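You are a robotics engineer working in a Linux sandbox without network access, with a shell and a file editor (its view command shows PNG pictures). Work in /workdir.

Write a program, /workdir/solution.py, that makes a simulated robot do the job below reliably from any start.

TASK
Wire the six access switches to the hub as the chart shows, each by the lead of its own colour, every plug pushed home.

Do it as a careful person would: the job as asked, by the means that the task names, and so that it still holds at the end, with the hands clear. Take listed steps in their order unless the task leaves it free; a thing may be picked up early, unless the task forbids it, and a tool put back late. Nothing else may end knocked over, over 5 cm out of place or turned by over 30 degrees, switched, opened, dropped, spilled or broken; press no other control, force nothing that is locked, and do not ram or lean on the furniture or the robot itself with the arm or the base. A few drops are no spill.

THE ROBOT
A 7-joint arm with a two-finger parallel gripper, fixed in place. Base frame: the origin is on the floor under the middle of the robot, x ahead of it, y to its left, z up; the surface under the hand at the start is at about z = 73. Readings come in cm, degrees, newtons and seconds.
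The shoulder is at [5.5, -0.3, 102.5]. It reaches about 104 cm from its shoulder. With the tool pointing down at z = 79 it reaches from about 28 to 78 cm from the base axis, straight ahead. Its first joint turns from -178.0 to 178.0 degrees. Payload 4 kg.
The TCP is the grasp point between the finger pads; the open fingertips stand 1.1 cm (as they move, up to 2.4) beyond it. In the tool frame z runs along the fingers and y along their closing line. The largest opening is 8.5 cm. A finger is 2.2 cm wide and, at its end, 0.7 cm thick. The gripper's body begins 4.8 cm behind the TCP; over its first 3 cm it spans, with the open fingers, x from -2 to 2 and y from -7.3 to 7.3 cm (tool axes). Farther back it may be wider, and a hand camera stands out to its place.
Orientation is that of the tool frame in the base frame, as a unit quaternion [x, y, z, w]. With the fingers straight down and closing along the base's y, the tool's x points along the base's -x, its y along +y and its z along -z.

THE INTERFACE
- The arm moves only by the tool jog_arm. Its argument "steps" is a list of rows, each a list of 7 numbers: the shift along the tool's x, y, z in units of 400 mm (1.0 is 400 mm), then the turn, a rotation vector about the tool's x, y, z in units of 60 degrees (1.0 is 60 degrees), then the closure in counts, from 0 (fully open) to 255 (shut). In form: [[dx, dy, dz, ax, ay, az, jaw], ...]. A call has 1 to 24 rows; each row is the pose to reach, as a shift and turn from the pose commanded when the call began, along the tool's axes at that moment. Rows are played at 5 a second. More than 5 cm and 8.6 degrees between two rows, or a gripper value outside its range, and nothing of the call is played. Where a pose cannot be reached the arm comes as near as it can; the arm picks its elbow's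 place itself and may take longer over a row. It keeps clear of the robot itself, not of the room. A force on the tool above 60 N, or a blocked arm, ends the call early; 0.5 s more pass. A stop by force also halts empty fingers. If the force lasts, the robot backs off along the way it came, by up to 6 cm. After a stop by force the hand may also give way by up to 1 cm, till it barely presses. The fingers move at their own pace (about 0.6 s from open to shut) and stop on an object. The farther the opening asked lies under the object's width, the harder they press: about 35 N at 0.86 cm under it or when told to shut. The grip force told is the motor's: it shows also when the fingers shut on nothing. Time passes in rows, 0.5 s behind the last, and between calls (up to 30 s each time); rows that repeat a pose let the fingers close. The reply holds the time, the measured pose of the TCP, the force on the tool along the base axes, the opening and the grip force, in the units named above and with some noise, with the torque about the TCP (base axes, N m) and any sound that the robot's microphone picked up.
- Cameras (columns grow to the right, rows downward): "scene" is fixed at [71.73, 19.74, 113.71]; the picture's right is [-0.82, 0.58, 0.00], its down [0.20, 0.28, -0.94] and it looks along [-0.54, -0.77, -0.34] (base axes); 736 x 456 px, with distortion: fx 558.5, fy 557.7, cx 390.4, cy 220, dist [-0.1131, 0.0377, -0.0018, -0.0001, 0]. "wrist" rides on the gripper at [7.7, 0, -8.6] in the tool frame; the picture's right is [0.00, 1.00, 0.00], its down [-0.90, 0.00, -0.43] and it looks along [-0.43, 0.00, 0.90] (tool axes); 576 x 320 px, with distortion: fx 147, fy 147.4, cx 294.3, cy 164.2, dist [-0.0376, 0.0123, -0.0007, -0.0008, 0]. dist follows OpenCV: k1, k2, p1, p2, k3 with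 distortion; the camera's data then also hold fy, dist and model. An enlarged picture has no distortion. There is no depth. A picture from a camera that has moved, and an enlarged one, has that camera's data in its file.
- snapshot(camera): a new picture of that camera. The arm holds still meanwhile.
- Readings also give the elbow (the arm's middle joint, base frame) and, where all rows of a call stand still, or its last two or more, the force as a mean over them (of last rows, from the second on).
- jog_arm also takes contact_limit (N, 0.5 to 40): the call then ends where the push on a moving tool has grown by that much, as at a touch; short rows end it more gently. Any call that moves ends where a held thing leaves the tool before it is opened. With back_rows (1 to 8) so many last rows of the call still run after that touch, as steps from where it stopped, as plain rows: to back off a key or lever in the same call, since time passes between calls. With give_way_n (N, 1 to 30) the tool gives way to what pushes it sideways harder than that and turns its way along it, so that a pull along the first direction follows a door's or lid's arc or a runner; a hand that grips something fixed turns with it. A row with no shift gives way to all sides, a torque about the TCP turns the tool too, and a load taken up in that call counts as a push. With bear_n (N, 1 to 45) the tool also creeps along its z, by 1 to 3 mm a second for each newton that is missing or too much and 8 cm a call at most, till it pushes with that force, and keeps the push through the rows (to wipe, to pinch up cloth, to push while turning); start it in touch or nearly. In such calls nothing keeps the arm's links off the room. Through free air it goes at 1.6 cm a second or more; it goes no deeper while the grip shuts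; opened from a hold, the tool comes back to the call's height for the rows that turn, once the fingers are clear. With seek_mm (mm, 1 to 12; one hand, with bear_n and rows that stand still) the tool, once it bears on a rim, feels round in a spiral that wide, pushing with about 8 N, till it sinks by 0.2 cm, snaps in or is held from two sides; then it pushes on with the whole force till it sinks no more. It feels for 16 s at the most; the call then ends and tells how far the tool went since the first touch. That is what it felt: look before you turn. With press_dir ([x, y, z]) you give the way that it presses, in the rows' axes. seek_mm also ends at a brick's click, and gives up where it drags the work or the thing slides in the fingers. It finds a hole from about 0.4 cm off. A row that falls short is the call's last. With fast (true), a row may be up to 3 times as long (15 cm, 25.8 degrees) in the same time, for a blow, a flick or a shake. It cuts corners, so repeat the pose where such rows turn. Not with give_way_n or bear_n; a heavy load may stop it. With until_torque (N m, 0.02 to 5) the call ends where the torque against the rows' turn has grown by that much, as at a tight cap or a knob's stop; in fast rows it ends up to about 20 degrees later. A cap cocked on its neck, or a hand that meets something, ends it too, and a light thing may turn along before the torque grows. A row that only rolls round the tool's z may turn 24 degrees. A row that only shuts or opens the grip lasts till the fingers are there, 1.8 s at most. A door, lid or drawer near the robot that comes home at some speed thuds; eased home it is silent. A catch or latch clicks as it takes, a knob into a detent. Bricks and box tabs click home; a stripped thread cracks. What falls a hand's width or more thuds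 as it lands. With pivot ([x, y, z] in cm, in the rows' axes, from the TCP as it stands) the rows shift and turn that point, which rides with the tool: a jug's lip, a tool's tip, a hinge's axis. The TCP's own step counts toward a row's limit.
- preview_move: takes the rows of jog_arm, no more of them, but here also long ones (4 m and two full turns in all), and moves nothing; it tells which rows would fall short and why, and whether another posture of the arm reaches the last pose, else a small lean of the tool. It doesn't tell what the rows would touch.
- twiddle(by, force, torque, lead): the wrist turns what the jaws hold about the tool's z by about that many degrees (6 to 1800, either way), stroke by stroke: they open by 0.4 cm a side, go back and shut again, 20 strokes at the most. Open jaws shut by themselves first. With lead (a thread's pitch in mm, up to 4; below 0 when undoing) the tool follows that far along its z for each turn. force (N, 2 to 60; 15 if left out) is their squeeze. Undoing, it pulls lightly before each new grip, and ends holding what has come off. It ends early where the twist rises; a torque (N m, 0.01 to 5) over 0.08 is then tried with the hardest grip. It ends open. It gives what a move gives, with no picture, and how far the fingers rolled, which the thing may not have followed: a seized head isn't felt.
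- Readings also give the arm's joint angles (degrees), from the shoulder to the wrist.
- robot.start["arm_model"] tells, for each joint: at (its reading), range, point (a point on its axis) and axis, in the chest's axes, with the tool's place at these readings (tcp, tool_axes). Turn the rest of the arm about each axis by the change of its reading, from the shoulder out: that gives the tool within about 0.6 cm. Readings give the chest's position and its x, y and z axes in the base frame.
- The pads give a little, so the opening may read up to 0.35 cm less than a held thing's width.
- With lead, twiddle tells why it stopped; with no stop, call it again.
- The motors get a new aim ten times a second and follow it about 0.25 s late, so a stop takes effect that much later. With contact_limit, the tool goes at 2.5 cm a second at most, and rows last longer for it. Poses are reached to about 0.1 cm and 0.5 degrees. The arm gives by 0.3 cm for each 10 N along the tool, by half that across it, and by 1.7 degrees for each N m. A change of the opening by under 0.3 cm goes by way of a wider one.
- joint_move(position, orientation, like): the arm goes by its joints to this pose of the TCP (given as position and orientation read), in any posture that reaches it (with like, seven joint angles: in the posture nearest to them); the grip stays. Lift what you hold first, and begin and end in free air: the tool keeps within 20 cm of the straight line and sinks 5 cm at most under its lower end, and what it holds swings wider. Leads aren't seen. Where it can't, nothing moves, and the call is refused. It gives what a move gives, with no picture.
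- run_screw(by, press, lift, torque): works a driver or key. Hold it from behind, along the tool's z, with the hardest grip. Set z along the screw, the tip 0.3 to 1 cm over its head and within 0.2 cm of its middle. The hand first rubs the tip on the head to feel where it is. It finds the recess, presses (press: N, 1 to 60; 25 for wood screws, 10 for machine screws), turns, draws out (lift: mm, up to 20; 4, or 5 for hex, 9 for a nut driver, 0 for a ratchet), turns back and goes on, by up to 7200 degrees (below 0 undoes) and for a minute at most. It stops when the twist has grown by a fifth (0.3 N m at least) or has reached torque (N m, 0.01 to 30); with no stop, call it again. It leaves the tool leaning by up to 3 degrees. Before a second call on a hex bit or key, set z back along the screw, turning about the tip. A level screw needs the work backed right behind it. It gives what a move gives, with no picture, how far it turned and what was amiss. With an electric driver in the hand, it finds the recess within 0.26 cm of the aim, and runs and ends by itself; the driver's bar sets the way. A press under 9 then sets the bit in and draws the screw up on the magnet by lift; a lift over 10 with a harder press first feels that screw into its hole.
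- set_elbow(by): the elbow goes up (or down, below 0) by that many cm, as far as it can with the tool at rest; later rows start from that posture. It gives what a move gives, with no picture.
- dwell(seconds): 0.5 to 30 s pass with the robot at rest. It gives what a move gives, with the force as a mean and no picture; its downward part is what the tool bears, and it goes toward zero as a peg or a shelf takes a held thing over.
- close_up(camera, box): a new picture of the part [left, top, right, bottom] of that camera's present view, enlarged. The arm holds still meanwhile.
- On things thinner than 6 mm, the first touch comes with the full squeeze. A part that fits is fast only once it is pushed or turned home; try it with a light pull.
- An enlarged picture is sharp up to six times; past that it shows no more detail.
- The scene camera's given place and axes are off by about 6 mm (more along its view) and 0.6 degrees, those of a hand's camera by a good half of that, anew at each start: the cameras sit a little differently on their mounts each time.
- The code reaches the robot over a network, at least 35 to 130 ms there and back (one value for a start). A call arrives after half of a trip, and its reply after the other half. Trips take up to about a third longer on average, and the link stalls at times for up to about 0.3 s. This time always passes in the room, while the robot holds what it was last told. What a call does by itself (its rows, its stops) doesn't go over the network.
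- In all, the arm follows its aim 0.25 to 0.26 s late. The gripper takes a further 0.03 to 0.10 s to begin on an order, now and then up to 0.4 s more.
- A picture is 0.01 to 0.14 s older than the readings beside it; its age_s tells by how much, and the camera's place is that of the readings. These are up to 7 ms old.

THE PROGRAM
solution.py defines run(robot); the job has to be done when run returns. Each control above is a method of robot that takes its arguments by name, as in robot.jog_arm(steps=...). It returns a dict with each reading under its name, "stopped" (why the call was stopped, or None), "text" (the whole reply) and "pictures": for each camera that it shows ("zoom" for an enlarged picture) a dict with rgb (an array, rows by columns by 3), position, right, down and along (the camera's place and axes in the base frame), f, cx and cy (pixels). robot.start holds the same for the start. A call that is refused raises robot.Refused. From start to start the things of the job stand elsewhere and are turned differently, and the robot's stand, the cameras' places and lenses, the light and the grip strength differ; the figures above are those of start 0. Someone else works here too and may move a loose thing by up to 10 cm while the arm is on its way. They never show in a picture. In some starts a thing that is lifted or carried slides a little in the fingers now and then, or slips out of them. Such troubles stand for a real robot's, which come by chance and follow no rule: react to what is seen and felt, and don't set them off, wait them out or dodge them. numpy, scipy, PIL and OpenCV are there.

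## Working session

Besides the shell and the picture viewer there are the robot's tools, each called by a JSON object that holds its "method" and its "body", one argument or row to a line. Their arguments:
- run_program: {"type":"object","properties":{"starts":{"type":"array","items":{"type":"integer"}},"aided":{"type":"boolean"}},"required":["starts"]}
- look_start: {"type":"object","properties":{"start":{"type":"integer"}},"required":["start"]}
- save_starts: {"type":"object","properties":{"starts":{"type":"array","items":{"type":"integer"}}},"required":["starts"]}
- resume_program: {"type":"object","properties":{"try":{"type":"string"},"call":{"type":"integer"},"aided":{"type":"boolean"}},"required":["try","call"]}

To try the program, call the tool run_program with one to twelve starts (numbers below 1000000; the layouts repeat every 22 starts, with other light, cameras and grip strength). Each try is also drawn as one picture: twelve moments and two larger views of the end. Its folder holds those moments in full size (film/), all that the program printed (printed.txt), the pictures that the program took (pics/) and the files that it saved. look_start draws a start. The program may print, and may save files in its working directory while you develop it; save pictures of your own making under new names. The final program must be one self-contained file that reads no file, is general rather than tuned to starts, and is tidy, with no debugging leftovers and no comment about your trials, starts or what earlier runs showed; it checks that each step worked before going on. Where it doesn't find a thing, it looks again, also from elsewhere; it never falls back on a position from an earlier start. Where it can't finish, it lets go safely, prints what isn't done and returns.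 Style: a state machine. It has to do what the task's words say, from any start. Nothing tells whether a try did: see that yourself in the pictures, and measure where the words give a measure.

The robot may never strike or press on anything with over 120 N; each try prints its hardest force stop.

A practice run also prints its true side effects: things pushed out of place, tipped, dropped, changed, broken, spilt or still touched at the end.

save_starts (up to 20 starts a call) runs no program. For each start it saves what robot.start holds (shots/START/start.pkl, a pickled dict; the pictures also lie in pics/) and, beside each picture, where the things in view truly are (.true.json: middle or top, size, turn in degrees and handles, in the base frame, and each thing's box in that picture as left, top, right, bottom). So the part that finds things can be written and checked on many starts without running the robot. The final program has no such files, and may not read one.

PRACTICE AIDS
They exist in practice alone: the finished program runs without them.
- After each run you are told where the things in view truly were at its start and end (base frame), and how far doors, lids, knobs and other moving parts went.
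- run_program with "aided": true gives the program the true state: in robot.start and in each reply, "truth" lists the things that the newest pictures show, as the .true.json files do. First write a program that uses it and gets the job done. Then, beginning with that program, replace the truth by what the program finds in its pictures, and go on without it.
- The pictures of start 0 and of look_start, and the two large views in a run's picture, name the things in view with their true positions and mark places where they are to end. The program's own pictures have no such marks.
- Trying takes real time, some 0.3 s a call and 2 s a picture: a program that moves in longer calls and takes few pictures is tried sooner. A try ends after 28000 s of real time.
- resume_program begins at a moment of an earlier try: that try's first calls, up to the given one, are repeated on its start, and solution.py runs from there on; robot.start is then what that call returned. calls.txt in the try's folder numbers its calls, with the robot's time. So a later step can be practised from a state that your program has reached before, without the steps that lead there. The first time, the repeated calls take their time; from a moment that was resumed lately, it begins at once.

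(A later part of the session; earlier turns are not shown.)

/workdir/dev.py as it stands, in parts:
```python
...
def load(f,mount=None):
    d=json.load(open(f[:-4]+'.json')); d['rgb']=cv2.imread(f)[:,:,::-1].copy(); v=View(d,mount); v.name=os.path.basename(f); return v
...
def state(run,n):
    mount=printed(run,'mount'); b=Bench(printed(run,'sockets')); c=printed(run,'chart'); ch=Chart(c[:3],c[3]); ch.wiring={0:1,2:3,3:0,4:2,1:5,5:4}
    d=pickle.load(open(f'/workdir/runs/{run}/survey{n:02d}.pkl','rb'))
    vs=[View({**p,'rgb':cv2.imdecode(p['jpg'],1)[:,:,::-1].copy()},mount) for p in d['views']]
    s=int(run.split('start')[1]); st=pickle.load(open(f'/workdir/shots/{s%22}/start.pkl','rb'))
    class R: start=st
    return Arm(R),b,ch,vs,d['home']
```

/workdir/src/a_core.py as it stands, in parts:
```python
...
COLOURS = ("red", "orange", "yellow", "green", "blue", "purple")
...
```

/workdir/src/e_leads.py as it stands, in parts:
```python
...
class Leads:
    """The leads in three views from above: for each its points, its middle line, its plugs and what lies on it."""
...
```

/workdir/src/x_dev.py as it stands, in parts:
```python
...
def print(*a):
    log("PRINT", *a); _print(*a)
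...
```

```bash
cd /workdir && ls runs | tail -20 && ls runs/024_start18 | head -40 && ls shots/18 shots/2 shots/18/pics; cat mkres.py pm.py e4.py dev.py; cat res.py | head -60
```

```text
022_start100
022_start106
022_start136
022_start143
022_start149
022_start159
022_start16
022_start168
022_start173
022_start3
022_start37
022_start8
023_start128
023_start20
023_start24
023_start9
024_start18
025_start18
026_start18
027_start18
calls.txt
film
film.png
log.txt
p_00.png
p_01.png
p_02.png
p_03.png
p_04.png
p_05.png
p_06.png
p_07.png
p_08.png
p_09.png
p_10.png
p_11.png
pics
printed.txt
solution.py
survey01.pkl
shots/18:
pics
start.pkl

shots/18/pics:
000_scene.json
000_scene.png
000_scene.true.json
000_wrist.json
000_wrist.png
000_wrist.true.json

shots/2:
pics
start.pkl
"""mkres.py RUN -> res.py: resumed(robot) gives a Job with that run's bench, chart and mount"""
from dev import *
run=sys.argv[1]; c=printed(run,'chart')
open('/workdir/res.py','w').write(f'''
class Proxy:
    def __init__(self, robot):
        self._robot = robot
        a, b = robot.snapshot(camera="scene"), robot.snapshot(camera="wrist")
        self.start = {{"chest position": [0, 0, 102.48], **robot.start, **b, "pictures": {{**a["pictures"], **b["pictures"]}}, "arm_model": {{"point": [[{pickle.load(open('/workdir/shots/%d/start.pkl'%(int(run.split('start')[1])%22),'rb'))['arm_model']['point'][0][0]}]]}}}}
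    def __getattr__(self, name): return getattr(self._robot, name)
def resumed(robot):
    job = Job(Proxy(robot))
    job.arm.mount = np.array({printed(run,'mount').tolist()})
    job.bench = Bench({printed(run,'sockets').tolist()})
    job.chart = Chart({c[:3].tolist()}, {c[3]}); job.chart.wiring = {{0:1,2:3,3:0,4:2,1:5,5:4}}
    job.room = Room(job.bench, job.chart, set(), [np.zeros((1, 3))] * 6)
    log("sockets", job.bench.sockets.tolist()); log("mount", job.arm.mount.tolist()); log("chart", {c.tolist()})
    return job
def peek(job, tag):
    ch = job.chart
    z = zoom_on(job.robot, "scene", job.scene, [ch.point(x, 0) + y * ch.forward + h * UP for x in (8, 32) for y in (-5, 5) for h in (-1, 4)])
    cv2.imwrite(f"p_{{tag}}.png", z["rgb"][:, :, ::-1])
''')
import cv2,glob,sys,numpy as np,os
fs=sorted(glob.glob(f'/workdir/runs/{sys.argv[1]}/p_*.png')); cols=int(sys.argv[2]) if len(sys.argv)>2 else 3
ims=[]
for f in fs:
    m=cv2.imread(f); w=1560//cols; m=cv2.resize(m,(w,w*m.shape[0]//m.shape[1]),interpolation=cv2.INTER_AREA); cv2.putText(m,os.path.basename(f)[2:-4],(3,16),0,0.6,(0,255,255),2); ims.append(m)
h=max(m.shape[0] for m in ims); ims=[np.pad(m,((0,h-m.shape[0]),(0,0),(0,0))) for m in ims]
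while len(ims)%cols: ims.append(ims[0]*0)
cv2.imwrite('/workdir/v/a.png',np.vstack([np.hstack(ims[i:i+cols]) for i in range(0,len(ims),cols)]))
def peek(job, tag):
    ch = job.chart
    z = zoom_on(job.robot, "scene", job.scene, [ch.point(x, 0) + y * ch.forward + h * UP for x in (0, 38) for y in (-8, 8) for h in (-1, 6)])
    cv2.imwrite(f"p_{tag}.png", z["rgb"][:, :, ::-1])
def rank(self, colour): return 0 if colour == 2 else 50
Job.rank = rank
Job.chart_behind = None
Chart.is_behind = lambda self, point: (point - self.foot) @ self.forward < 2 and (point - self.foot) @ self.across > 10
def lift(self, grasp):
    arm, ch = self.arm, self.chart
    log("GRASPED", arm.pose.place, arm.pose.axes.tolist(), arm.joints)
    peek(self, "00")
    start = arm.pose
    tip = start.to_base(tip_corner(0))
    for k in range(1, 8):
        t = tip + 2 * k * ch.across + 0.8 * UP
        axes = turn(level(heading(t - arm.shoulder) - 90), min(4 * k, 25)) @ start.axes
        pose = Pose(t - axes @ tip_corner(0), axes)
        ok = arm.go(pose, step=0.5)
        arm.call(arm.robot.dwell, seconds=1.0)
        log("pull", k, ok, arm.strain(pose), arm.force, arm.force @ ch.across, arm.force @ ch.forward, arm.width)
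        peek(self, f"{k:02d}")
    for k in range(8, 12):
        ok = arm.go(arm.pose.shifted(2 * ch.forward), step=0.5)
        arm.call(arm.robot.dwell, seconds=1.0)
        log("pull", k, ok, arm.force, arm.force @ ch.across, arm.force @ ch.forward, arm.width)
        peek(self, f"{k:02d}")
    raise SystemExit
Job.lift = lift
def run(robot):
    try: Job(robot).run()
    except SystemExit: pass
import json,glob,re,pickle,time,os,sys
for f in sorted(glob.glob('/workdir/src/[a-w]_*.py')): exec(compile(open(f).read(),f,'exec'))
def log(*a):
    if a[0]!="softness": print(*a)
np.set_printoptions(precision=3,suppress=True,linewidth=200)
def load(f,mount=None):
    d=json.load(open(f[:-4]+'.json')); d['rgb']=cv2.imread(f)[:,:,::-1].copy(); v=View(d,mount); v.name=os.path.basename(f); return v
def pics(run,mount=None): return [load(f,mount) for f in sorted(glob.glob(f'/workdir/runs/{run}/pics/*.png'),key=lambda f:int(os.path.basename(f).split('_')[0]))]
def printed(run,key):
    for l in open(f'/workdir/runs/{run}/log.txt'):
        if l.startswith(key+' '): return np.array(eval(l[len(key)+1:]))
def save(im,n='a'): cv2.imwrite(f'/workdir/v/{n}.png',np.ascontiguousarray(im[:,:,::-1]))
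def state(run,n):
    mount=printed(run,'mount'); b=Bench(printed(run,'sockets')); c=printed(run,'chart'); ch=Chart(c[:3],c[3]); ch.wiring={0:1,2:3,3:0,4:2,1:5,5:4}
    d=pickle.load(open(f'/workdir/runs/{run}/survey{n:02d}.pkl','rb'))
    vs=[View({**p,'rgb':cv2.imdecode(p['jpg'],1)[:,:,::-1].copy()},mount) for p in d['views']]
    s=int(run.split('start')[1]); st=pickle.load(open(f'/workdir/shots/{s%22}/start.pkl','rb'))
    class R: start=st
    return Arm(R),b,ch,vs,d['home']

class Proxy:
    def __init__(self, robot):
        self._robot = robot
        a, b = robot.snapshot(camera="scene"), robot.snapshot(camera="wrist")
        self.start = {"chest position": [0, 0, 102.48], **robot.start, **b, "pictures": {**a["pictures"], **b["pictures"]}, "arm_model": {"point": [[6.0]]}}
    def __getattr__(self, name): return getattr(self._robot, name)
def resumed(robot):
    job = Job(Proxy(robot))
    job.arm.mount = np.array([-0.02899656259276146, 0.016944982987362255, -0.03561349811893809, 0.002082201028514899, -0.0022512501266241823, -0.004683285230391015])
    job.bench = Bench([[35.04283551613944, -13.477535121442058, 75.59064977524378], [35.04237240715839, -16.877535089902363, 75.59064977524378], [35.04190929817733, -20.277535058362666, 75.59064977524378], [35.04144618919628, -23.677535026822973, 75.59064977524378], [35.04098308021522, -27.077534995283276, 75.59064977524378], [35.04051997123417, -30.47753496374358, 75.59064977524378], [37.53531601355206, 9.020352607426295, 75.02917466574776], [37.54080183318376, -45.48473239825572, 75.02917466574776], [37.53181777463286, 1.5261638065007506, 75.02917466574776], [37.53365525719079, -5.967614933375776, 75.02917466574776], [37.54075360640144, -37.98673361249897, 75.02917466574776], [37.54602499672543, -52.977224840712076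, 75.02917466574776]])
    job.chart = Chart([64.91433263667774, -21.141954254638485, 73.96045046678803], -94.26422204865467); job.chart.wiring = {0:1,2:3,3:0,4:2,1:5,5:4}
    job.room = Room(job.bench, job.chart, set(), [np.zeros((1, 3))] * 6)
    log("sockets", job.bench.sockets.tolist()); log("mount", job.arm.mount.tolist()); log("chart", [64.91433263667774, -21.141954254638485, 73.96045046678803, -94.26422204865467])
    return job
def peek(job, tag):
    ch = job.chart
    z = zoom_on(job.robot, "scene", job.scene, [ch.point(x, 0) + y * ch.forward + h * UP for x in (8, 32) for y in (-5, 5) for h in (-1, 4)])
    cv2.imwrite(f"p_{tag}.png", z["rgb"][:, :, ::-1])
```

```bash
cd /workdir && cat src/e_leads.py
```

```text
# ---------------------------------------------------------------- the leads

def outline_table(sides, ends):
    """Outline points as columns: place along the plug, radius, angle round it, and the end (1, -1) they mark."""
    rows = [(ahead, radius, 90, 0) for places, radius in sides for ahead in places]
    rows += [(ahead, radius, arc, np.sign(ahead + 1)) for ahead, radius, arcs in ends for arc in arcs]
    return np.array([(a, r, sign * np.radians(arc), end) for a, r, arc, end in rows for sign in (-1, 1)]).T


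LOOSE_OUTLINE = outline_table([(np.linspace(-0.25, -2.55, 7), 0.543)],
                              [(0.0, 0.5, (26, 38, 50)), (-BARREL_LENGTH, 0.5, (60, 66))])
HELD_OUTLINE = outline_table([((-0.12, -0.19, -0.26), 0.543), ((0.3, 0.55, 0.8, 1.05), 0.175), ((1.28,), 0.137),
                              ((-3.0,), 0.371), ((-3.25,), 0.335), ((-3.5,), 0.299)],
                             [(PIN_LENGTH, 0.04, (90,)), (0.0, 0.5, (5, 15, 26, 36, 46, 56)),
                              (-BARREL_LENGTH, 0.5, (60, 66)), (-BARREL_LENGTH - RELIEF_LENGTH, 0.265, (55, 65))])
HELD_PARTS = np.split(np.arange(HELD_OUTLINE.shape[1]), [22, 24, 36, 40])


@dataclass
class Plug:
    """`face` is the middle of the barrel's front face; `way` points along the pin."""
    colour: int
    face: np.ndarray
    way: np.ndarray
    score: float = 0.0

    def at(self, ahead):
        return self.face + np.multiply.outer(ahead, self.way)

    @property
    def middle(self):
        return self.at(-BARREL_LENGTH / 2)

    @property
    def tail(self):
        return self.at(-BARREL_LENGTH - RELIEF_LENGTH)

    @property
    def pitch(self):
        return float(np.degrees(np.arcsin(np.clip(self.way[2], -1, 1))))

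    def seen_from(self, pose):
        """This plug in the tool frame of a pose."""
        return Plug(self.colour, pose.to_tool(self.face), self.way @ pose.axes)

    def carried_to(self, pose):
        """This plug, given in the tool frame, with the hand at a pose."""
        return Plug(self.colour, pose.to_base(self.face), pose.axes @ self.way)


def chroma(rgb):
    """Pixels as complex numbers: the angle is the hue, the size the saturation."""
    return rgb @ np.exp(2j * np.pi * np.arange(3) / 3) / (rgb.max(-1) + 15.0)


def colourfulness(rgb, view, colour):
    """How strongly each pixel has the hue that this colour has in a view, whatever its brightness."""
    turned = chroma(rgb) * np.exp(-1j * np.angle(chroma(view.rgb[view.labels == colour]).sum()))
    return np.maximum(turned.real - 1.5 * np.abs(turned.imag), 0)


def plug_likeness(views, colour, faces, ways):
    """For many guesses at once: how much of a plug's shape has the colour, less how much around it has."""
    inside = [(s, r) for s in (-0.2, -0.8, -1.35, -1.9, -2.5) for r in (-0.36, 0, 0.36)] + [(-3.1, 0), (-3.5, 0)] * 3
    outside = [(s, r) for s in (-0.3, -1.35, -2.4, -3.3) for r in (-0.78, 0.78)] + [(0.6, 0), (1.0, 0)] * 3
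    ahead, aside = np.array(inside + outside).T
    weight = np.r_[np.full(len(inside), 1 / len(inside)), np.full(len(outside), -1 / len(outside))]
    total = 0
    for view in views:
        sides = unit(np.cross(ways, faces - view.place))
        points = faces[:, None] + ahead[:, None] * ways[:, None] + aside[:, None] * sides[:, None]
        total = total + (view.lookup(view.labels, points, -1) == colour) @ weight
    return total / len(views)


def plug_outline(plug, eye, held):
    """Points on a plug's outline as seen from `eye`, and the directions that lead out of it there."""
    ahead, radius, arc, end = HELD_OUTLINE if held else LOOSE_OUTLINE
    side = unit(np.cross(plug.way, plug.face - eye))
    near = np.cross(plug.way, side)
    centres = plug.at(ahead)
    hidden = np.where(end * ((eye - centres) @ plug.way) > 0, -1, 1)
    points = centres + radius[:, None] * (np.outer(hidden * np.cos(arc), near) + np.outer(np.sin(arc), side))
    return points, np.outer(end, plug.way) + np.outer(np.sign(arc) * (end == 0), side)


def outline_edges(view, plug, search, held):
    """The edge near each outline point: pixels, their normals, and which were found."""
    points, normals = plug_outline(plug, view.place, held)
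    pixels = view.project(points)
    across = unit(view.project(points + 0.05 * normals) - pixels)
    scale = view.scale(plug.face)
    steps = np.arange(-search * scale - 1, search * scale + 1.01, 0.5)
    places = (pixels[:, None] + steps[:, None] * across[:, None]).astype(np.float32)
    profile = cv2.remap(view.rgb, places[..., 0], places[..., 1], cv2.INTER_LINEAR).astype(np.float32)
    if held:
        drop = np.linalg.norm(np.diff(cv2.GaussianBlur(np.sqrt(profile + 4), (7, 1), 1.2), axis=1), axis=2) / 5
    else:
        drop = -np.diff(cv2.GaussianBlur(colourfulness(profile, view, plug.colour), (7, 1), 1.2), axis=1).clip(max=0)
    peak = drop.argmax(1)
    weight = drop ** 2 * (np.abs(np.arange(drop.shape[1]) - peak[:, None]) <= 3)
    offset = weight @ (steps[1:] - 0.25) / (weight.sum(1) + 1e-12)
    found = (drop.max(1) > 0.02) & (peak > 0) & (peak < drop.shape[1] - 1) & view.sees(points, 3)
    return pixels + offset[:, None] * across, across, found


def fit_plug(views, plug, side, spread, searches, held=False):
    """Moves a plug till its outline lies on the edges in the views; its score is the share of the outline that fits.

    `spread` gives the likely errors: along the plug, across it and along `side`, then the tilts to those two.
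    """
    axes = np.array([plug.way, np.cross(side, plug.way), side])

    def moved(x):
        way = unit(plug.way + x[3:] @ axes[1:])
        return Plug(plug.colour, plug.middle + x[:3] @ axes + way * BARREL_LENGTH / 2, way)

    def misses(x):
        now = moved(x)
        return np.array([((view.project(plug_outline(now, view.place, held)[0]) - pixels) * across).sum(1) * found
                         for view, (pixels, across, found) in zip(views, edges)])

    x = np.zeros(5)
    for search in searches:
        edges = [outline_edges(view, moved(x), search, held) for view in views]
        x = least_squares(lambda x: np.r_[misses(x).ravel(), x / spread], x, loss="cauchy", f_scale=0.8,
                          x_scale=spread, ftol=1e-3).x
    allowed = max(1.2, (0.02 if held else 0.04) * max(view.scale(plug.face) for view in views))
    fits = (np.abs(misses(x)) < allowed) & np.array([found for _, _, found in edges])
    result = moved(x)
    result.score = np.mean([fits[:, part].mean() for part in HELD_PARTS]) if held else fits.mean()
    return result


def fit_loose_plug(views, plug):
    side = unit(np.cross(plug.way, UP + 0.01))
    return fit_plug(views, plug, side, np.array([1.0, 1.0, 1.0, 0.5, 0.5]), (0.35, 0.2, 0.15))


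def fit_held_plug(view, plug, side, steady):
    """The plug between the fingers, which close along `side`, or None.  It may have slid or turned since it was taken.

    The camera tells a turn less well than a slide, so for a `steady` plug a turn has to fit much better to be believed.
    """
    def doubt(other):
        return 0.08 * np.linalg.norm(other.at(-2.1) - plug.at(-2.1)) \
            + (0.05 if steady else 0.01) * angle_between(other.way, plug.way) ** 0.5

    spread, guesses = np.array([0.4, 0.06, 0.1, 0.02, 0.015]), []
    for slide, swing, aside in product(np.arange(-4, 5) * 0.3, np.arange(-3, 4) * 8, (0, 0.12, -0.12)):
        way = turn(side, swing) @ plug.way
        guesses.append(Plug(plug.colour, plug.at(-2.1) + (2.1 + slide) * way + aside * side, way))
    best, merit = None, 0.5
    for guess in sorted(guesses, key=doubt):
        if merit > 0.96 - doubt(guess):
            break
        found = fit_plug([view], guess, side, spread, (0.2, 0.1, 0.06, 0.05), held=True)
        if found.score - doubt(found) > merit:
            best, merit = found, found.score - doubt(found)
    return best


def socket_is_bare(views, socket):
    """Whether one of these views shows nothing coloured where a plug would stand in this socket."""
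    spine = box_around(socket + np.outer(np.arange(1.2, 3.3, 0.2), UP), 0.25).reshape(8, -1, 3)
    return any(np.mean((view.lookup(view.labels, spine, 0) < 0).all(0)) > 0.6 for view in views)


def standing_gap(view, socket, colour):
    """How far a plug stands out of its socket, by the rims of its barrel; None if the view doesn't show its foot."""
    gaps = np.arange(-0.12, PIN_LENGTH, 0.02)
    toward = heading(view.place - socket)
    rims = socket + np.array([0.54 * level(toward + arc) for arc in range(-50, 51, 10)]) + gaps[:, None, None] * UP
    shades = cv2.GaussianBlur(np.sqrt(view.rgb.astype(np.float32) + 4), (0, 0), 0.8)

    def edge(height):
        step = view.sample(rims + (height + 0.05) * UP, shades) - view.sample(rims + (height - 0.05) * UP, shades)
        return np.median(np.linalg.norm(step, axis=2), axis=1)

    def share(height, labels):
        return np.isin(view.lookup(view.labels, rims + height * UP, -1), labels).mean(1)

    shown = np.min([*(share(height, (-1, colour)) for height in (-0.25, -0.1)),
                    *(share(height, colour) for height in (0.1, 0.4)),
                    *(1 - share(height, -1) for height in (0.9, 1.5, 2.4))], 0) > 0.7
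    foot, shoulder = edge(0) * shown, np.max([edge(BARREL_LENGTH + play) for play in (-0.1, -0.05, 0)], 0)
    best = (np.sqrt(foot) * np.clip(shoulder, 0.2, 0.5)).argmax()
    return gaps[best] if best > 0 and foot[best] > 1.2 else None


def settled(plug, table_z, doubt):
    """The plug flat on the table if it is within `doubt` of that, else no steeper than its height allows."""
    rise = plug.middle[2] - table_z - BARREL_RADIUS
    rise *= rise > doubt
    slope = np.clip(plug.way[2], *np.array([-2, 2]) * rise / BARREL_LENGTH)
    way = np.sqrt(1 - slope ** 2) * level(heading(plug.way)) + slope * UP
    return Plug(plug.colour, np.r_[plug.middle[:2], table_z + BARREL_RADIUS + rise] + way * BARREL_LENGTH / 2, way)


class Leads:
    """The leads in three views from above: for each its points, its middle line, its plugs and what lies on it."""

    def __init__(self, views, bench, chart):
        self.views, self.bench = views, bench
        for view in views:
            self.blank_fixed_colours(view, bench, chart)
        self.points, self.plugs = [], []
        for colour in range(len(COLOURS)):
            points, girth = self.carve(colour)
            keep = (chart.clearance(points) > 0.7) | (points[:, 2] < bench.table_z + 1.3)
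            self.points.append(thinned(points[keep], 0.25))
            self.plugs.append(self.find_plugs(colour, points[keep], girth[keep]))
        self.lines = [whole_line(points) for points in self.points]
        hidden = [hidden_stretches(points, line) for points, line in zip(self.points, self.lines)]
        self.covered_by = [{other for other, points in enumerate(self.points) if other != colour and len(stretch)
                            and cKDTree(points).query(stretch)[0].min() < 0.45} for colour, stretch in enumerate(hidden)]
        self.points = [np.vstack(both) for both in zip(self.points, hidden)]

    @staticmethod
    def blank_fixed_colours(view, bench, chart):
        """Takes the caps, their socket rings and the chart's discs out of a view's colour labels."""
        circle = np.array([level(yaw) for yaw in range(0, 360, 20)])
        for colour in range(len(COLOURS)):
            cap = bench.caps[colour] + (CAP_RADIUS + 0.15) * circle
            shapes = [np.vstack([cap, cap - 1.1 * UP]), bench.sockets[6 + colour] + (RING_OUTER + 0.15) * circle]
            shapes += [middle + 2.1 * circle[:, :2] @ [chart.across, chart.upward] for middle, _ in chart.marks()]
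            blank = np.zeros(view.labels.shape, np.uint8)
            for shape in shapes:
                if view.sees(shape).any():
                    cv2.fillConvexPoly(blank, cv2.convexHull(np.rint(view.project(shape)).astype(np.int32)), 1)
            view.labels[(blank > 0) & (view.labels == colour)] = -1

    def carve(self, colour):
        """Points that have the colour in all views, and the least half-width in cm that it has there."""
        masks = [(view.labels == colour).astype(np.uint8) for view in self.views]
        first = self.views[0]
        rays = first.rays(np.argwhere(masks[0])[:, ::-1])
        rays = rays[rays[:, 2] < -0.3]
        ground = self.bench.local(first.place + rays * (self.bench.table_z - first.place[2]) / rays[:, 2:])
        rays = rays[(np.abs(ground[:, 0]) < 75) & (ground[:, 1] > -25) & (ground[:, 1] < 50)]
        heights = self.bench.table_z + np.r_[np.arange(0.1, 4, 0.15), np.arange(4, 20, 0.25)]
        points = (first.place + rays[:, None] * ((heights - first.place[2]) / rays[:, 2:])[..., None]).reshape(-1, 3)
        for view, mask in zip(self.views[1:], masks[1:]):
            points = points[view.lookup(mask, points, 0) > 0]
        girth = np.full(len(points), np.inf)
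        for view, mask in zip(self.views, masks):
            depth = cv2.distanceTransform(cv2.morphologyEx(mask, cv2.MORPH_CLOSE, disc(2)), cv2.DIST_L2, 5) - 0.5
            girth = np.minimum(girth, view.lookup(depth, points, 0) / view.scale(points))
        return points, girth

    def find_plugs(self, colour, points, girth):
        ways = np.array([np.cos(pitch) * level(yaw) + np.sin(pitch) * UP for yaw in range(0, 360, 10)
                         for pitch in np.radians([-85, -60, -40, -20, 0, 20, 40])])
        ahead = BARREL_LENGTH / 2 + np.arange(-1.0, 1.01, 0.25)
        plugs = []
        for _ in range(5):
            if not len(points) or girth.max() < 0.27:
                break
            near = np.linalg.norm(points - points[girth.argmax()], axis=1)
            core = (near < 1.5) & (girth > 0.75 * girth.max())
            middle = points[core].mean(0)
            faces = (middle + ahead[:, None, None] * ways).reshape(-1, 3)
            guesses = np.tile(ways, (len(ahead), 1))
            likeness = plug_likeness(self.views, colour, faces, guesses)
            best = likeness.argmax()
            used = near < 1.5
            if likeness[best] > 0.45:
                plug = fit_loose_plug(self.views, Plug(colour, faces[best], guesses[best]))
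                likeness = plug_likeness(self.views, colour, plug.face[None], plug.way[None])[0]
                plug.score = min(likeness, plug.score + 0.15)
                if plug.score > 0.55 and all(np.linalg.norm(plug.middle - p.middle) > 1.0 for p in plugs):
                    plugs.append(plug)
                    used |= distance_to_segment(points, plug.face, plug.tail) < 1.1
            points, girth = points[~used], girth[~used]
        return sorted(plugs, key=lambda plug: -plug.score)[:2]


def trace_cable(points, start):
    """The middle line of a cable's points, in steps of about 1 cm, from `start` to the far end."""
    nodes = thinned(points, 0.6)
    if len(nodes) < 5:
        return np.empty((0, 3))
    gaps = np.linalg.norm(nodes[:, None] - nodes, axis=2)
    lengths, before = dijkstra(np.where(gaps < 5, gaps + 2 * np.maximum(gaps - 1.2, 0), 0), return_predecessors=True,
                               indices=np.linalg.norm(nodes - start, axis=1).argmin())
    node, path = np.where(np.isfinite(lengths), lengths, -1).argmax(), []
    while node >= 0:
        middle = points[np.linalg.norm((points - nodes[node]) * [1, 1, 0.6], axis=1) < 0.8].mean(0)
        if not path or np.linalg.norm(middle - path[-1]) > 0.8:
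            path.append(middle)
        node = before[node]
    return np.array(path[::-1])


def whole_line(points):
    """The middle line of a cable from end to end."""
    line = trace_cable(points, np.median(points, 0)) if len(points) else points
    return trace_cable(points, line[-1]) if len(line) else line


def hidden_stretches(points, line):
    """Points that join a cable's points where something hides it."""
    if len(line) < 2:
        return np.empty((0, 3))
    line = np.vstack([np.linspace(a, b, int(np.linalg.norm(b - a) / 0.15) + 2) for a, b in zip(line, line[1:])])
    return line[cKDTree(points).query(line)[0] > 0.3]


def cables_near(views, place, table_z):
    """For each colour the points round a place that have it in all these views."""
    span = np.arange(-4.5, 4.5, 0.15)
    grid = np.stack(np.meshgrid(place[0] + span, place[1] + span, np.arange(table_z + 0.1, place[2] + 1.2, 0.15)), -1)
    labels = np.array([view.lookup(view.labels, grid, -1) for view in views])
    return [grid[(labels == colour).all(0)] for colour in range(len(COLOURS))]


def thinned(points, cell):
    """One point, the mean, for each cube of that size."""
    if not len(points):
        return points
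    _, group, counts = np.unique(np.floor(points / cell), axis=0, return_inverse=True, return_counts=True)
    return np.stack([np.bincount(group.ravel(), points[:, k]) for k in range(3)], 1) / counts[:, None]


def distance_to_segment(points, a, b):
    share = np.clip((points - a) @ (b - a) / ((b - a) @ (b - a)), 0, 1)
    return np.linalg.norm(points - a - np.multiply.outer(share, b - a), axis=-1)
```

```bash
cd /workdir && python3 pm.py 024_start18 3 && cp v/a.png v/b.png; cat runs/025_start18/log.txt | cut -c1-200 | tail -20;  cat runs/026_start18/log.txt | cut -c1-200 | tail -14; ls runs/02[567]_start18; python3 -c "
import json
for k in (18,2):
    d=json.load(open(f'shots/{k}/pics/000_scene.true.json'))
    print(json.dumps(d)[:1500]); print()
"
```

```text
z -0.4694715627858908
26.40539468074452 -1.9252199254423112
wind 0 True 0.0 [ 0.14 -0.04 -0.38] [ 0.03  -0.007 -0.008] 1.09 [-49.  64.  -4.  61. -25.  37. -29.]
wind 20 True 0.0 [ 0.45  0.59 -0.38] [-0.001  0.033  0.04 ] 1.09 [-51.  64.  -9.  61. -19.  37. -12.]
wind 40 True 0.0 [ 0.61  0.41 -0.39] [0.002 0.013 0.018] 1.09 [-53.  64. -13.  63. -14.  34.   5.]
wind 60 True 0.0 [0.94 0.8  0.34] [0.017 0.011 0.05 ] 1.09 [-54.  64. -17.  64.  -7.  34.  20.]
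wind 80 True 0.0 [0.85 0.64 0.48] [0.013 0.057 0.047] 1.09 [-56.  64. -21.  65.  -0.  32.  36.]
wind 100 True 0.0 [ 0.82 -0.49  1.9 ] [0.058 0.024 0.078] 1.09 [-58.  64. -26.  67.   6.  31.  51.]
wind 120 True 0.0 [ 0.27 -0.81  4.9 ] [0.267 0.048 0.169] 1.09 [-59.  65. -30.  67.  13.  32.  66.]
wind 140 True 0.0 [0.47 0.78 1.88] [0.112 0.07  0.077] 1.09 [-60.  65. -33.  69.  20.  31.  80.]
wind 160 True 0.0 [0.28 0.12 0.23] [0.083 0.078 0.1  ] 1.09 [-62.  66. -38.  69.  27.  31.  96.]
wind 180 True 0.0 [ 0.4  -0.39  0.58] [0.045 0.237 0.296] 1.09 [-64.  68. -42.  68.  33.  34. 112.]
wind 200 True 0.0 [-0.58 -0.63  0.49] [-0.04   0.157  0.143] 1.09 [-65.  69. -45.  69.  40.  34. 128.]
wind 220 True 0.0 [0.34 2.08 3.11] [-0.067  0.093  0.061] 1.09 [-66.  71. -50.  68.  45.  37. 146.]
runs/025_start18:
calls.txt
film
film.png
pics
printed.txt
solution.py

runs/026_start18:
calls.txt
film
film.png
log.txt
p_00.png
p_01.png
p_02.png
p_03.png
p_04.png
p_05.png
p_06.png
p_07.png
p_08.png
p_09.png
p_10.png
p_11.png
pics
printed.txt
solution.py

runs/027_start18:
calls.txt
film
film.png
log.txt
p_00.png
p_00w.png
p_01.png
p_02.png
p_03.png
p_04.png
p_05.png
p_06.png
p_07.png
p_08.png
p_09.png
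p_10.png
pics
printed.txt
solution.py
{"time_s": 0.0, "things": [{"name": "red lead", "centre": [51.0, -10.1, 73.3], "corners": [[51.8, 10.9, 73.5], [50.4, -31.1, 73.5], [50.4, -31.1, 73.5], [51.8, 10.9, 73.5]], "top_z": 73.6, "box": [299, 244, 452, 306]}, {"name": "red plug", "centre": [51.9, 13.2, 73.5], "size": [1.1, 1.1, 5.1], "yaw": 161.0, "tilt": 90, "foot_top_z": [73.0, 74.1], "box": [286, 238, 301, 246]}, {"name": "red plug", "centre": [50.4, -33.4, 73.5], "size": [1.1, 1.1, 5.1], "yaw": 132.0, "tilt": 90, "foot_top_z": [73.0, 74.1], "box": [451, 303, 477, 316]}, {"name": "yellow lead", "centre": [62.6, -24.9, 73.4], "corners": [[60.8, -4.1, 73.5], [60.8, -4.1, 73.5], [65.2, -45.5, 73.7], [65.2, -45.5, 73.7]], "top_z": 73.8, "box": [380, 250, 576, 305]}, {"name": "yellow plug", "centre": [60.6, -1.7, 73.5], "size": [1.1, 1.1, 5.1], "yaw": 6.0, "tilt": 90, "foot_top_z": [72.8, 74.3], "box": [362, 246, 381, 254]}, {"name": "yellow plug", "centre": [65.0, -47.8, 73.6], "size": [1.1, 1.1, 5.1], "yaw": 178.0, "tilt": 88, "foot_top_z": [72.7, 74.4], "box": [575, 302, 604, 316]}, {"name": "green lead", "centre": [43.1, -24.2, 73.3], "corners": [[41.9, -3.2, 73.5], [41.9, -3.2, 73.5], [44.3, -45.1, 73.5], [44.3, -45.1, 73.5]], "top_z": 73.6, "box": [304, 273, 505, 349]}, {"name": "green plug", "centre": [41.8, -0.9, 73.5], "size": [1.1, 1.1, 5.1], "yaw": 16.0, "tilt": 90, "foot_top_z": [73.0, 74.1], "box": [287, 266, 306, 275]}, {"name": "green plug", "centre": [44.4, -47.5, 73.5], "size": [1.1, 1.1, 5.1], "yaw":

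{"time_s": 0.0, "things": [{"name": "red lead", "centre": [26.3, -53.9, 73.3], "corners": [[41.4, -39.3, 73.5], [41.4, -39.3, 73.5], [11.3, -68.6, 73.5], [11.3, -68.6, 73.5]], "top_z": 73.6, "box": [226, 261, 408, 342]}, {"name": "red plug", "centre": [43.1, -37.7, 73.5], "size": [1.1, 1.1, 5.1], "yaw": 110.0, "tilt": 90, "foot_top_z": [73.0, 74.1], "box": [193, 338, 228, 355]}, {"name": "red plug", "centre": [9.6, -70.3, 73.5], "size": [1.1, 1.1, 5.1], "yaw": 119.0, "tilt": 90, "foot_top_z": [73.0, 74.1], "box": [407, 255, 422, 265]}, {"name": "yellow lead", "centre": [27.8, -67.7, 73.3], "corners": [[41.6, -51.9, 73.5], [41.6, -51.9, 73.5], [14.3, -83.6, 73.5], [14.3, -83.6, 73.5]], "top_z": 73.6, "box": [232, 241, 379, 305]}, {"name": "yellow plug", "centre": [43.1, -50.1, 73.5], "size": [1.1, 1.1, 5.1], "yaw": -40.0, "tilt": 90, "foot_top_z": [72.9, 74.2], "box": [206, 302, 234, 316]}, {"name": "yellow plug", "centre": [12.8, -85.4, 73.5], "size": [1.1, 1.1, 5.1], "yaw": 140.0, "tilt": 90, "foot_top_z": [72.8, 74.2], "box": [378, 235, 390, 244]}, {"name": "green lead", "centre": [21.2, -48.5, 73.4], "corners": [[33.7, -31.8, 73.5], [33.7, -31.8, 73.5], [10.4, -66.4, 73.5], [10.4, -66.4, 73.5]], "top_z": 73.6, "box": [288, 265, 416, 364]}, {"name": "green plug", "centre": [35.4, -30.2, 73.5], "size": [1.1, 1.1, 5.1], "yaw": -45.0, "tilt": 90, "foot_top_z": [72.9, 74.2], "box": [255, 361, 290, 381]}, {"name": "green plug", "centre": [9.1, -68.4, 73.5], "size": [1.1, 1.1, 5.
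cat: runs/025_start18/log.txt: No such file or directory
```

View /workdir/v/b.png

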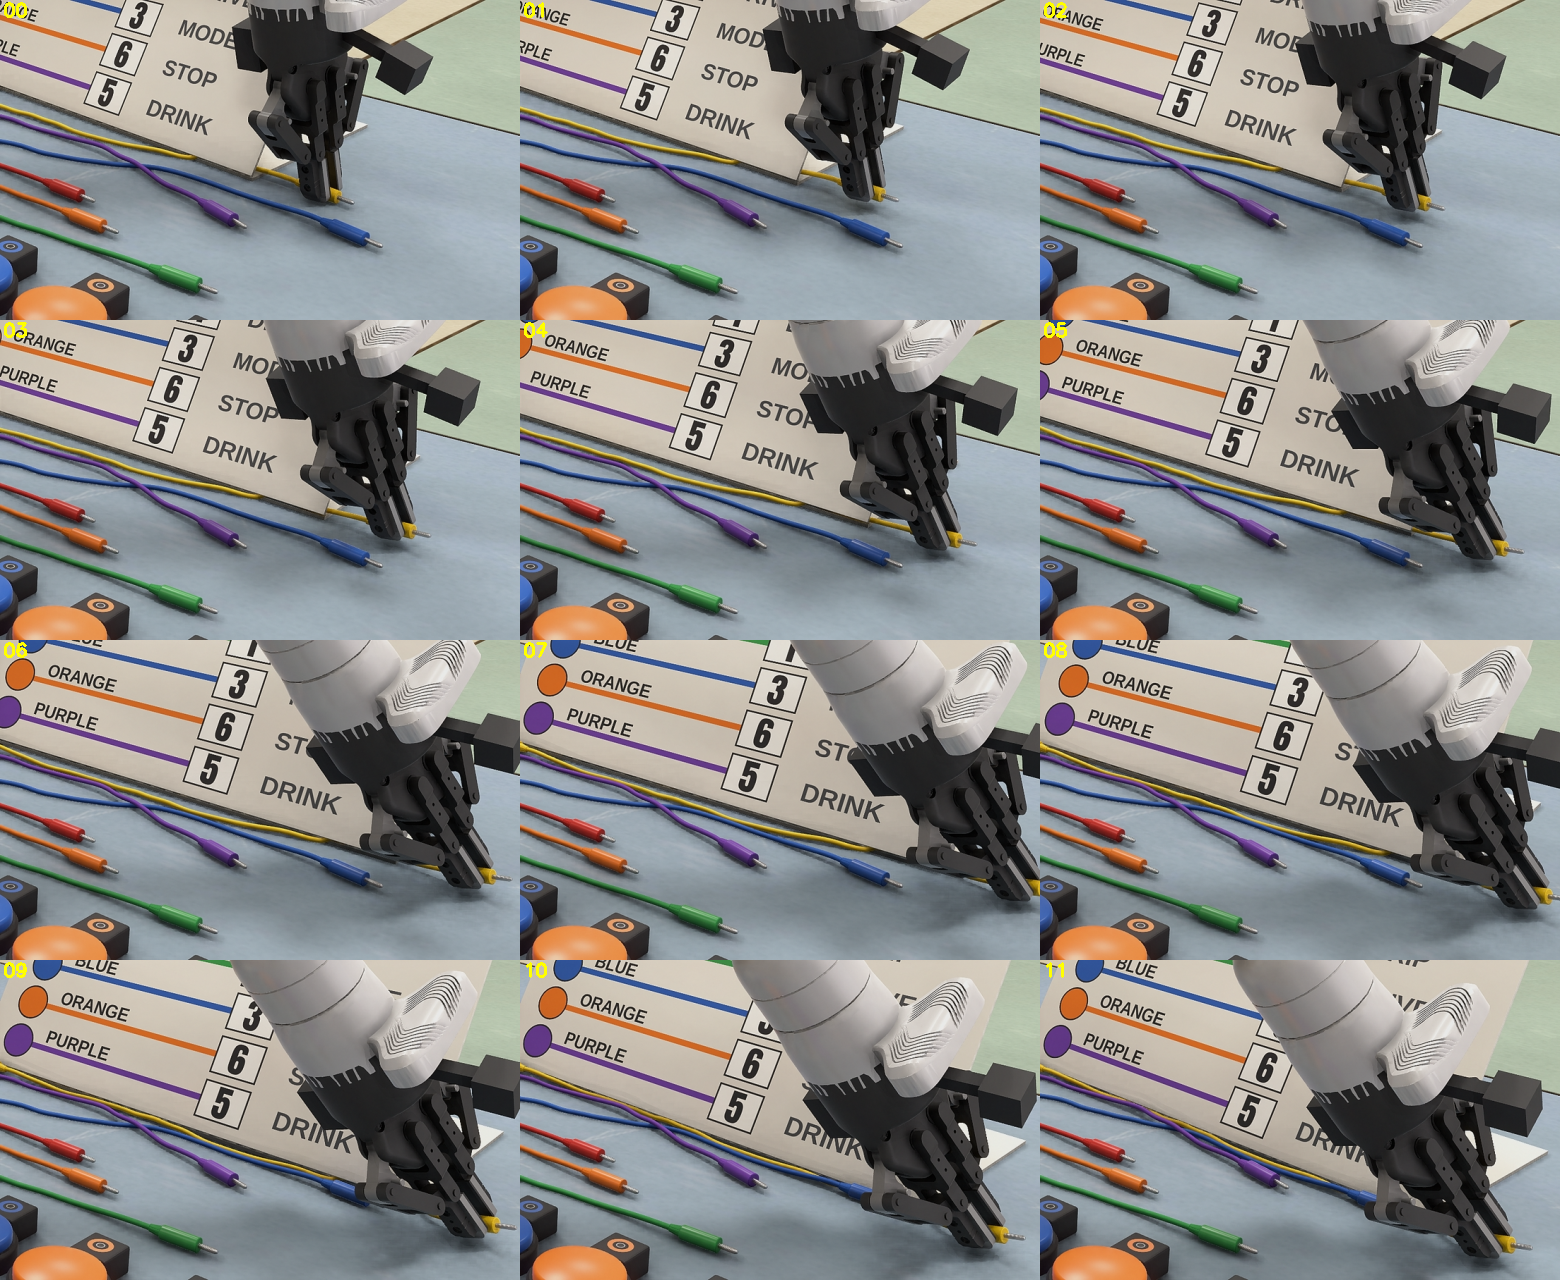

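```bash
cd /workdir && python3 -c "
import json
d=json.load(open(f'shots/18/pics/000_scene.true.json'))
print([t['name'] for t in d['things']])
for t in d['things']:
    if 'chart' in t['name']: print(t)
"; python3 pm.py 026_start18 3; cp v/a.png v/b.png; grep -n "" runs/024_start18/calls.txt | sed -n '40,100p' | cut -c1-110
```

```text
['red lead', 'red plug', 'red plug', 'yellow lead', 'yellow plug', 'yellow plug', 'green lead', 'green plug', 'green plug', 'blue lead', 'blue plug', 'blue plug', 'orange lead', 'orange plug', 'orange plug', 'purple lead']
40:40 46.6 s close_up
41:41 48.9 s joint_move
42:42 51.1 s joint_move
43:43 53.3 s joint_move
44:44 54.1 s jog_arm
45:45 54.2 s close_up
46:46 54.3 s close_up
47:47 56.4 s joint_move
48:48 58.6 s joint_move
49:49 60.7 s joint_move
50:50 62.8 s joint_move
51:51 63.6 s jog_arm
52:52 63.7 s close_up
53:53 63.8 s close_up
54:54 64.1 s snapshot
55:55 66.6 s joint_move
56:56 69.2 s joint_move
57:57 71.8 s joint_move
58:58 71.8 s close_up
59:59 71.9 s close_up
60:60 72.0 s close_up
61:61 72.1 s close_up
62:62 72.3 s snapshot
63:63 74.1 s joint_move
64:64 75.7 s joint_move
65:65 75.8 s close_up
66:66 75.9 s close_up
67:67 76.0 s close_up
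68:68 76.0 s close_up
69:69 78.2 s joint_move
70:70 80.3 s joint_move
71:71 80.3 s close_up
72:72 80.4 s close_up
73:73 80.5 s close_up
74:74 80.6 s close_up
75:75 82.5 s joint_move
76:76 84.3 s joint_move
77:77 84.4 s close_up
78:78 84.5 s close_up
79:79 84.6 s close_up
80:80 84.7 s close_up
81:81 88.1 s jog_arm
82:82 90.5 s joint_move
83:83 92.8 s joint_move
84:84 95.1 s joint_move
85:85 97.4 s joint_move
86:86 98.4 s joint_move
87:87 98.5 s close_up
88:88 99.2 s jog_arm
89:89 99.3 s close_up
90:90 101.4 s jog_arm
91:91 102.3 s jog_arm
92:92 103.1 s jog_arm
93:93 104.7 s jog_arm
94:94 105.9 s jog_arm
95:95 106.0 s close_up
96:96 107.7 s jog_arm
97:97 109.2 s dwell
98:98 109.3 s close_up
99:99 110.9 s jog_arm
100:100 112.5 s dwell
```

View /workdir/v/b.png

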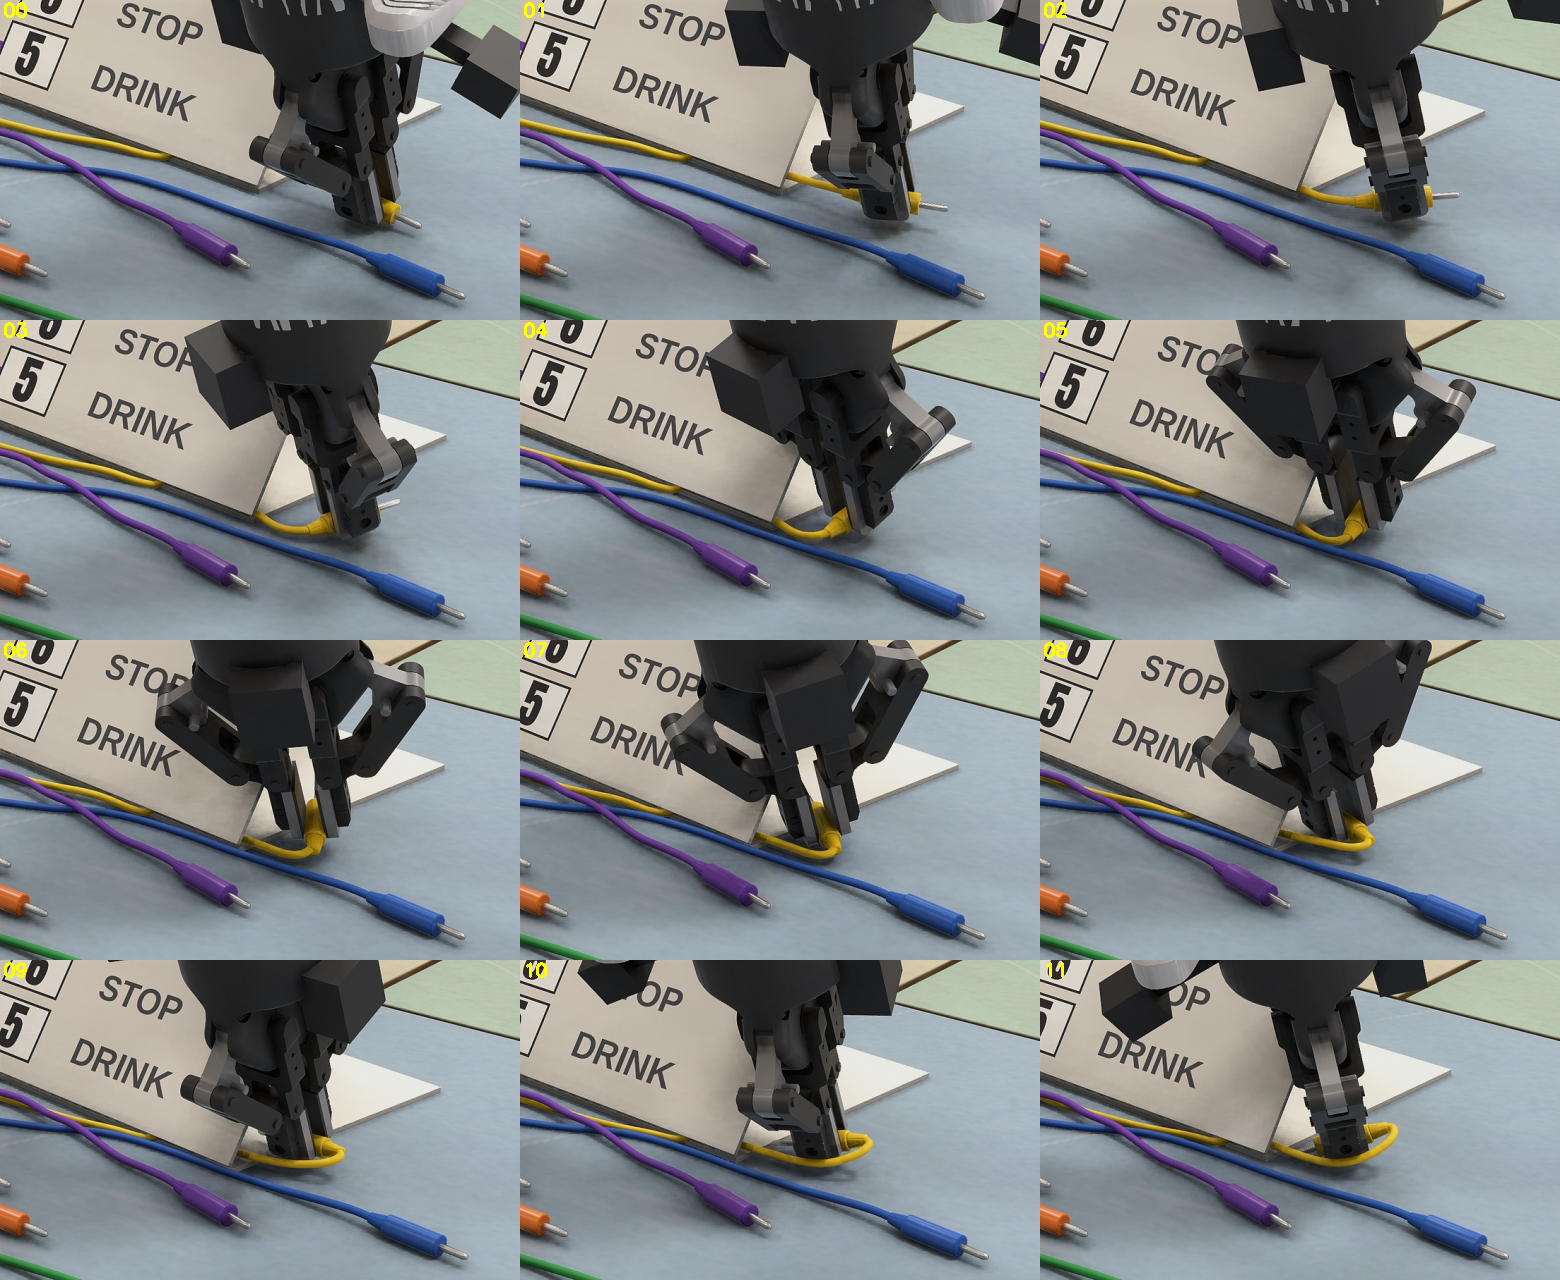

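```bash
cd /workdir && cat > t37.py <<'E'
from dev import *
import sys
for spec in sys.argv[1:]:
    run,n=spec.split(':'); arm,b,ch,vs,home=state(run,int(n))
    L=Leads(vs,b,ch)
    print(spec,'shoulder',((arm.shoulder-ch.foot)@np.array([ch.across,ch.forward]).T).round(1))
    for c in range(6):
        p=L.points[c]; q=np.c_[(p-ch.foot)@ch.across,(p-ch.foot)@ch.forward,p[:,2]-b.table_z]
        if (q[:,1]<0.3).sum():
            print(' ',COLOURS[c],(q[:,1]<0.3).sum(), 'plugs',[((pl.tail-ch.foot)@np.array([ch.across,ch.forward]).T).round(1) for pl in L.plugs[c]])
            for a in np.arange(10,33,1.):
                m=np.abs(q[:,0]-a)<0.5
                if m.any(): print('    ',a,m.sum(),q[m,1:].mean(0).round(2),q[m,1:].min(0).round(2),q[m,1:].max(0).round(2))
E
python3 t37.py 024_start18:1 023_start24:1
```

```text
024_start18:1 shoulder [-16.7  60.3]
  yellow 652 plugs [array([24.1, -2.1]), array([-16.5,   5.4])]
     10.0 30 [1.75 0.45] [1.36 0.14] [2.03 0.85]
     11.0 32 [1.35 0.44] [1.   0.15] [1.7  0.85]
     12.0 30 [0.98 0.47] [0.67 0.16] [1.26 0.92]
     13.0 34 [0.64 0.42] [0.34 0.1 ] [0.92 0.88]
     14.0 34 [0.3  0.48] [-0.02  0.16] [0.57 0.92]
     15.0 20 [-0.   0.4] [-0.24  0.1 ] [0.19 0.85]
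     22.0 17 [-1.91  1.1 ] [-2.27  0.55] [-1.68  1.6 ]
     23.0 55 [-2.02  0.89] [-2.44  0.17] [-1.38  2.05]
     24.0 109 [-1.76  1.24] [-2.46  0.16] [-1.    2.65]
     25.0 156 [-1.78  1.1 ] [-2.57  0.15] [-0.98  2.65]
     26.0 144 [-1.79  0.98] [-2.67  0.1 ] [-1.1   2.35]
     27.0 110 [-1.89  0.75] [-2.64  0.1 ] [-1.26  1.66]
     28.0 23 [-2.01  0.44] [-2.53  0.1 ] [-1.57  0.92]
023_start24:1 shoulder [-16.3  69.3]
  yellow 914 plugs [array([-12.3,   6.2]), array([28.4, -1.8])]
     10.0 30 [2.54 0.45] [2.26 0.1 ] [2.74 1.  ]
     11.0 39 [2.35 0.46] [2.01 0.1 ] [2.64 1.  ]
     12.0 47 [3.77 0.5 ] [1.81 0.1 ] [17.49  1.02]
     13.0 8 [1.97 0.63] [1.78 0.5 ] [2.23 1.  ]
     14.0 13 [9.73 0.47] [1.56 0.25] [16.76  0.55]
     15.0 38 [3.7 0.5] [0.91 0.1 ] [16.43  1.04]
     16.0 40 [1.05 0.52] [0.75 0.1 ] [1.36 1.  ]
     17.0 40 [0.77 0.52] [0.49 0.1 ] [0.99 1.  ]
     18.0 45 [0.52 0.51] [0.16 0.1 ] [0.8 1. ]
     19.0 48 [0.11 0.52] [-0.22  0.1 ] [0.52 1.15]
     20.0 8 [-0.16  0.46] [-0.24  0.1 ] [-0.06  0.6 ]
     21.0 11 [-0.49  0.68] [-0.75  0.35] [-0.28  1.03]
     22.0 42 [-0.67  0.56] [-0.96  0.1 ] [-0.39  1.15]
     23.0 35 [-0.77  0.47] [-1.06  0.1 ] [-0.46  1.15]
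     24.0 31 [-0.85  0.48] [-1.14  0.1 ] [-0.66  1.1 ]
     25.0 44 [-1.04  0.53] [-1.35  0.1 ] [-0.73  1.08]
     26.0 42 [-1.32  0.58] [-1.62  0.1 ] [-1.   1.1]
     27.0 49 [-1.58  0.62] [-1.93  0.1 ] [-1.34  1.3 ]
     28.0 60 [-1.7   0.86] [-2.13  0.1 ] [-1.25  2.09]
     29.0 143 [-1.81  1.14] [-2.63  0.1 ] [-1.18  2.8 ]
     30.0 177 [-2.03  1.1 ] [-2.86  0.1 ] [-1.3  2.8]
     31.0 157 [-2.31  0.96] [-3.03  0.1 ] [-1.61  2.5 ]
     32.0 70 [-2.57  0.62] [-3.21  0.1 ] [-1.99  1.38]
```

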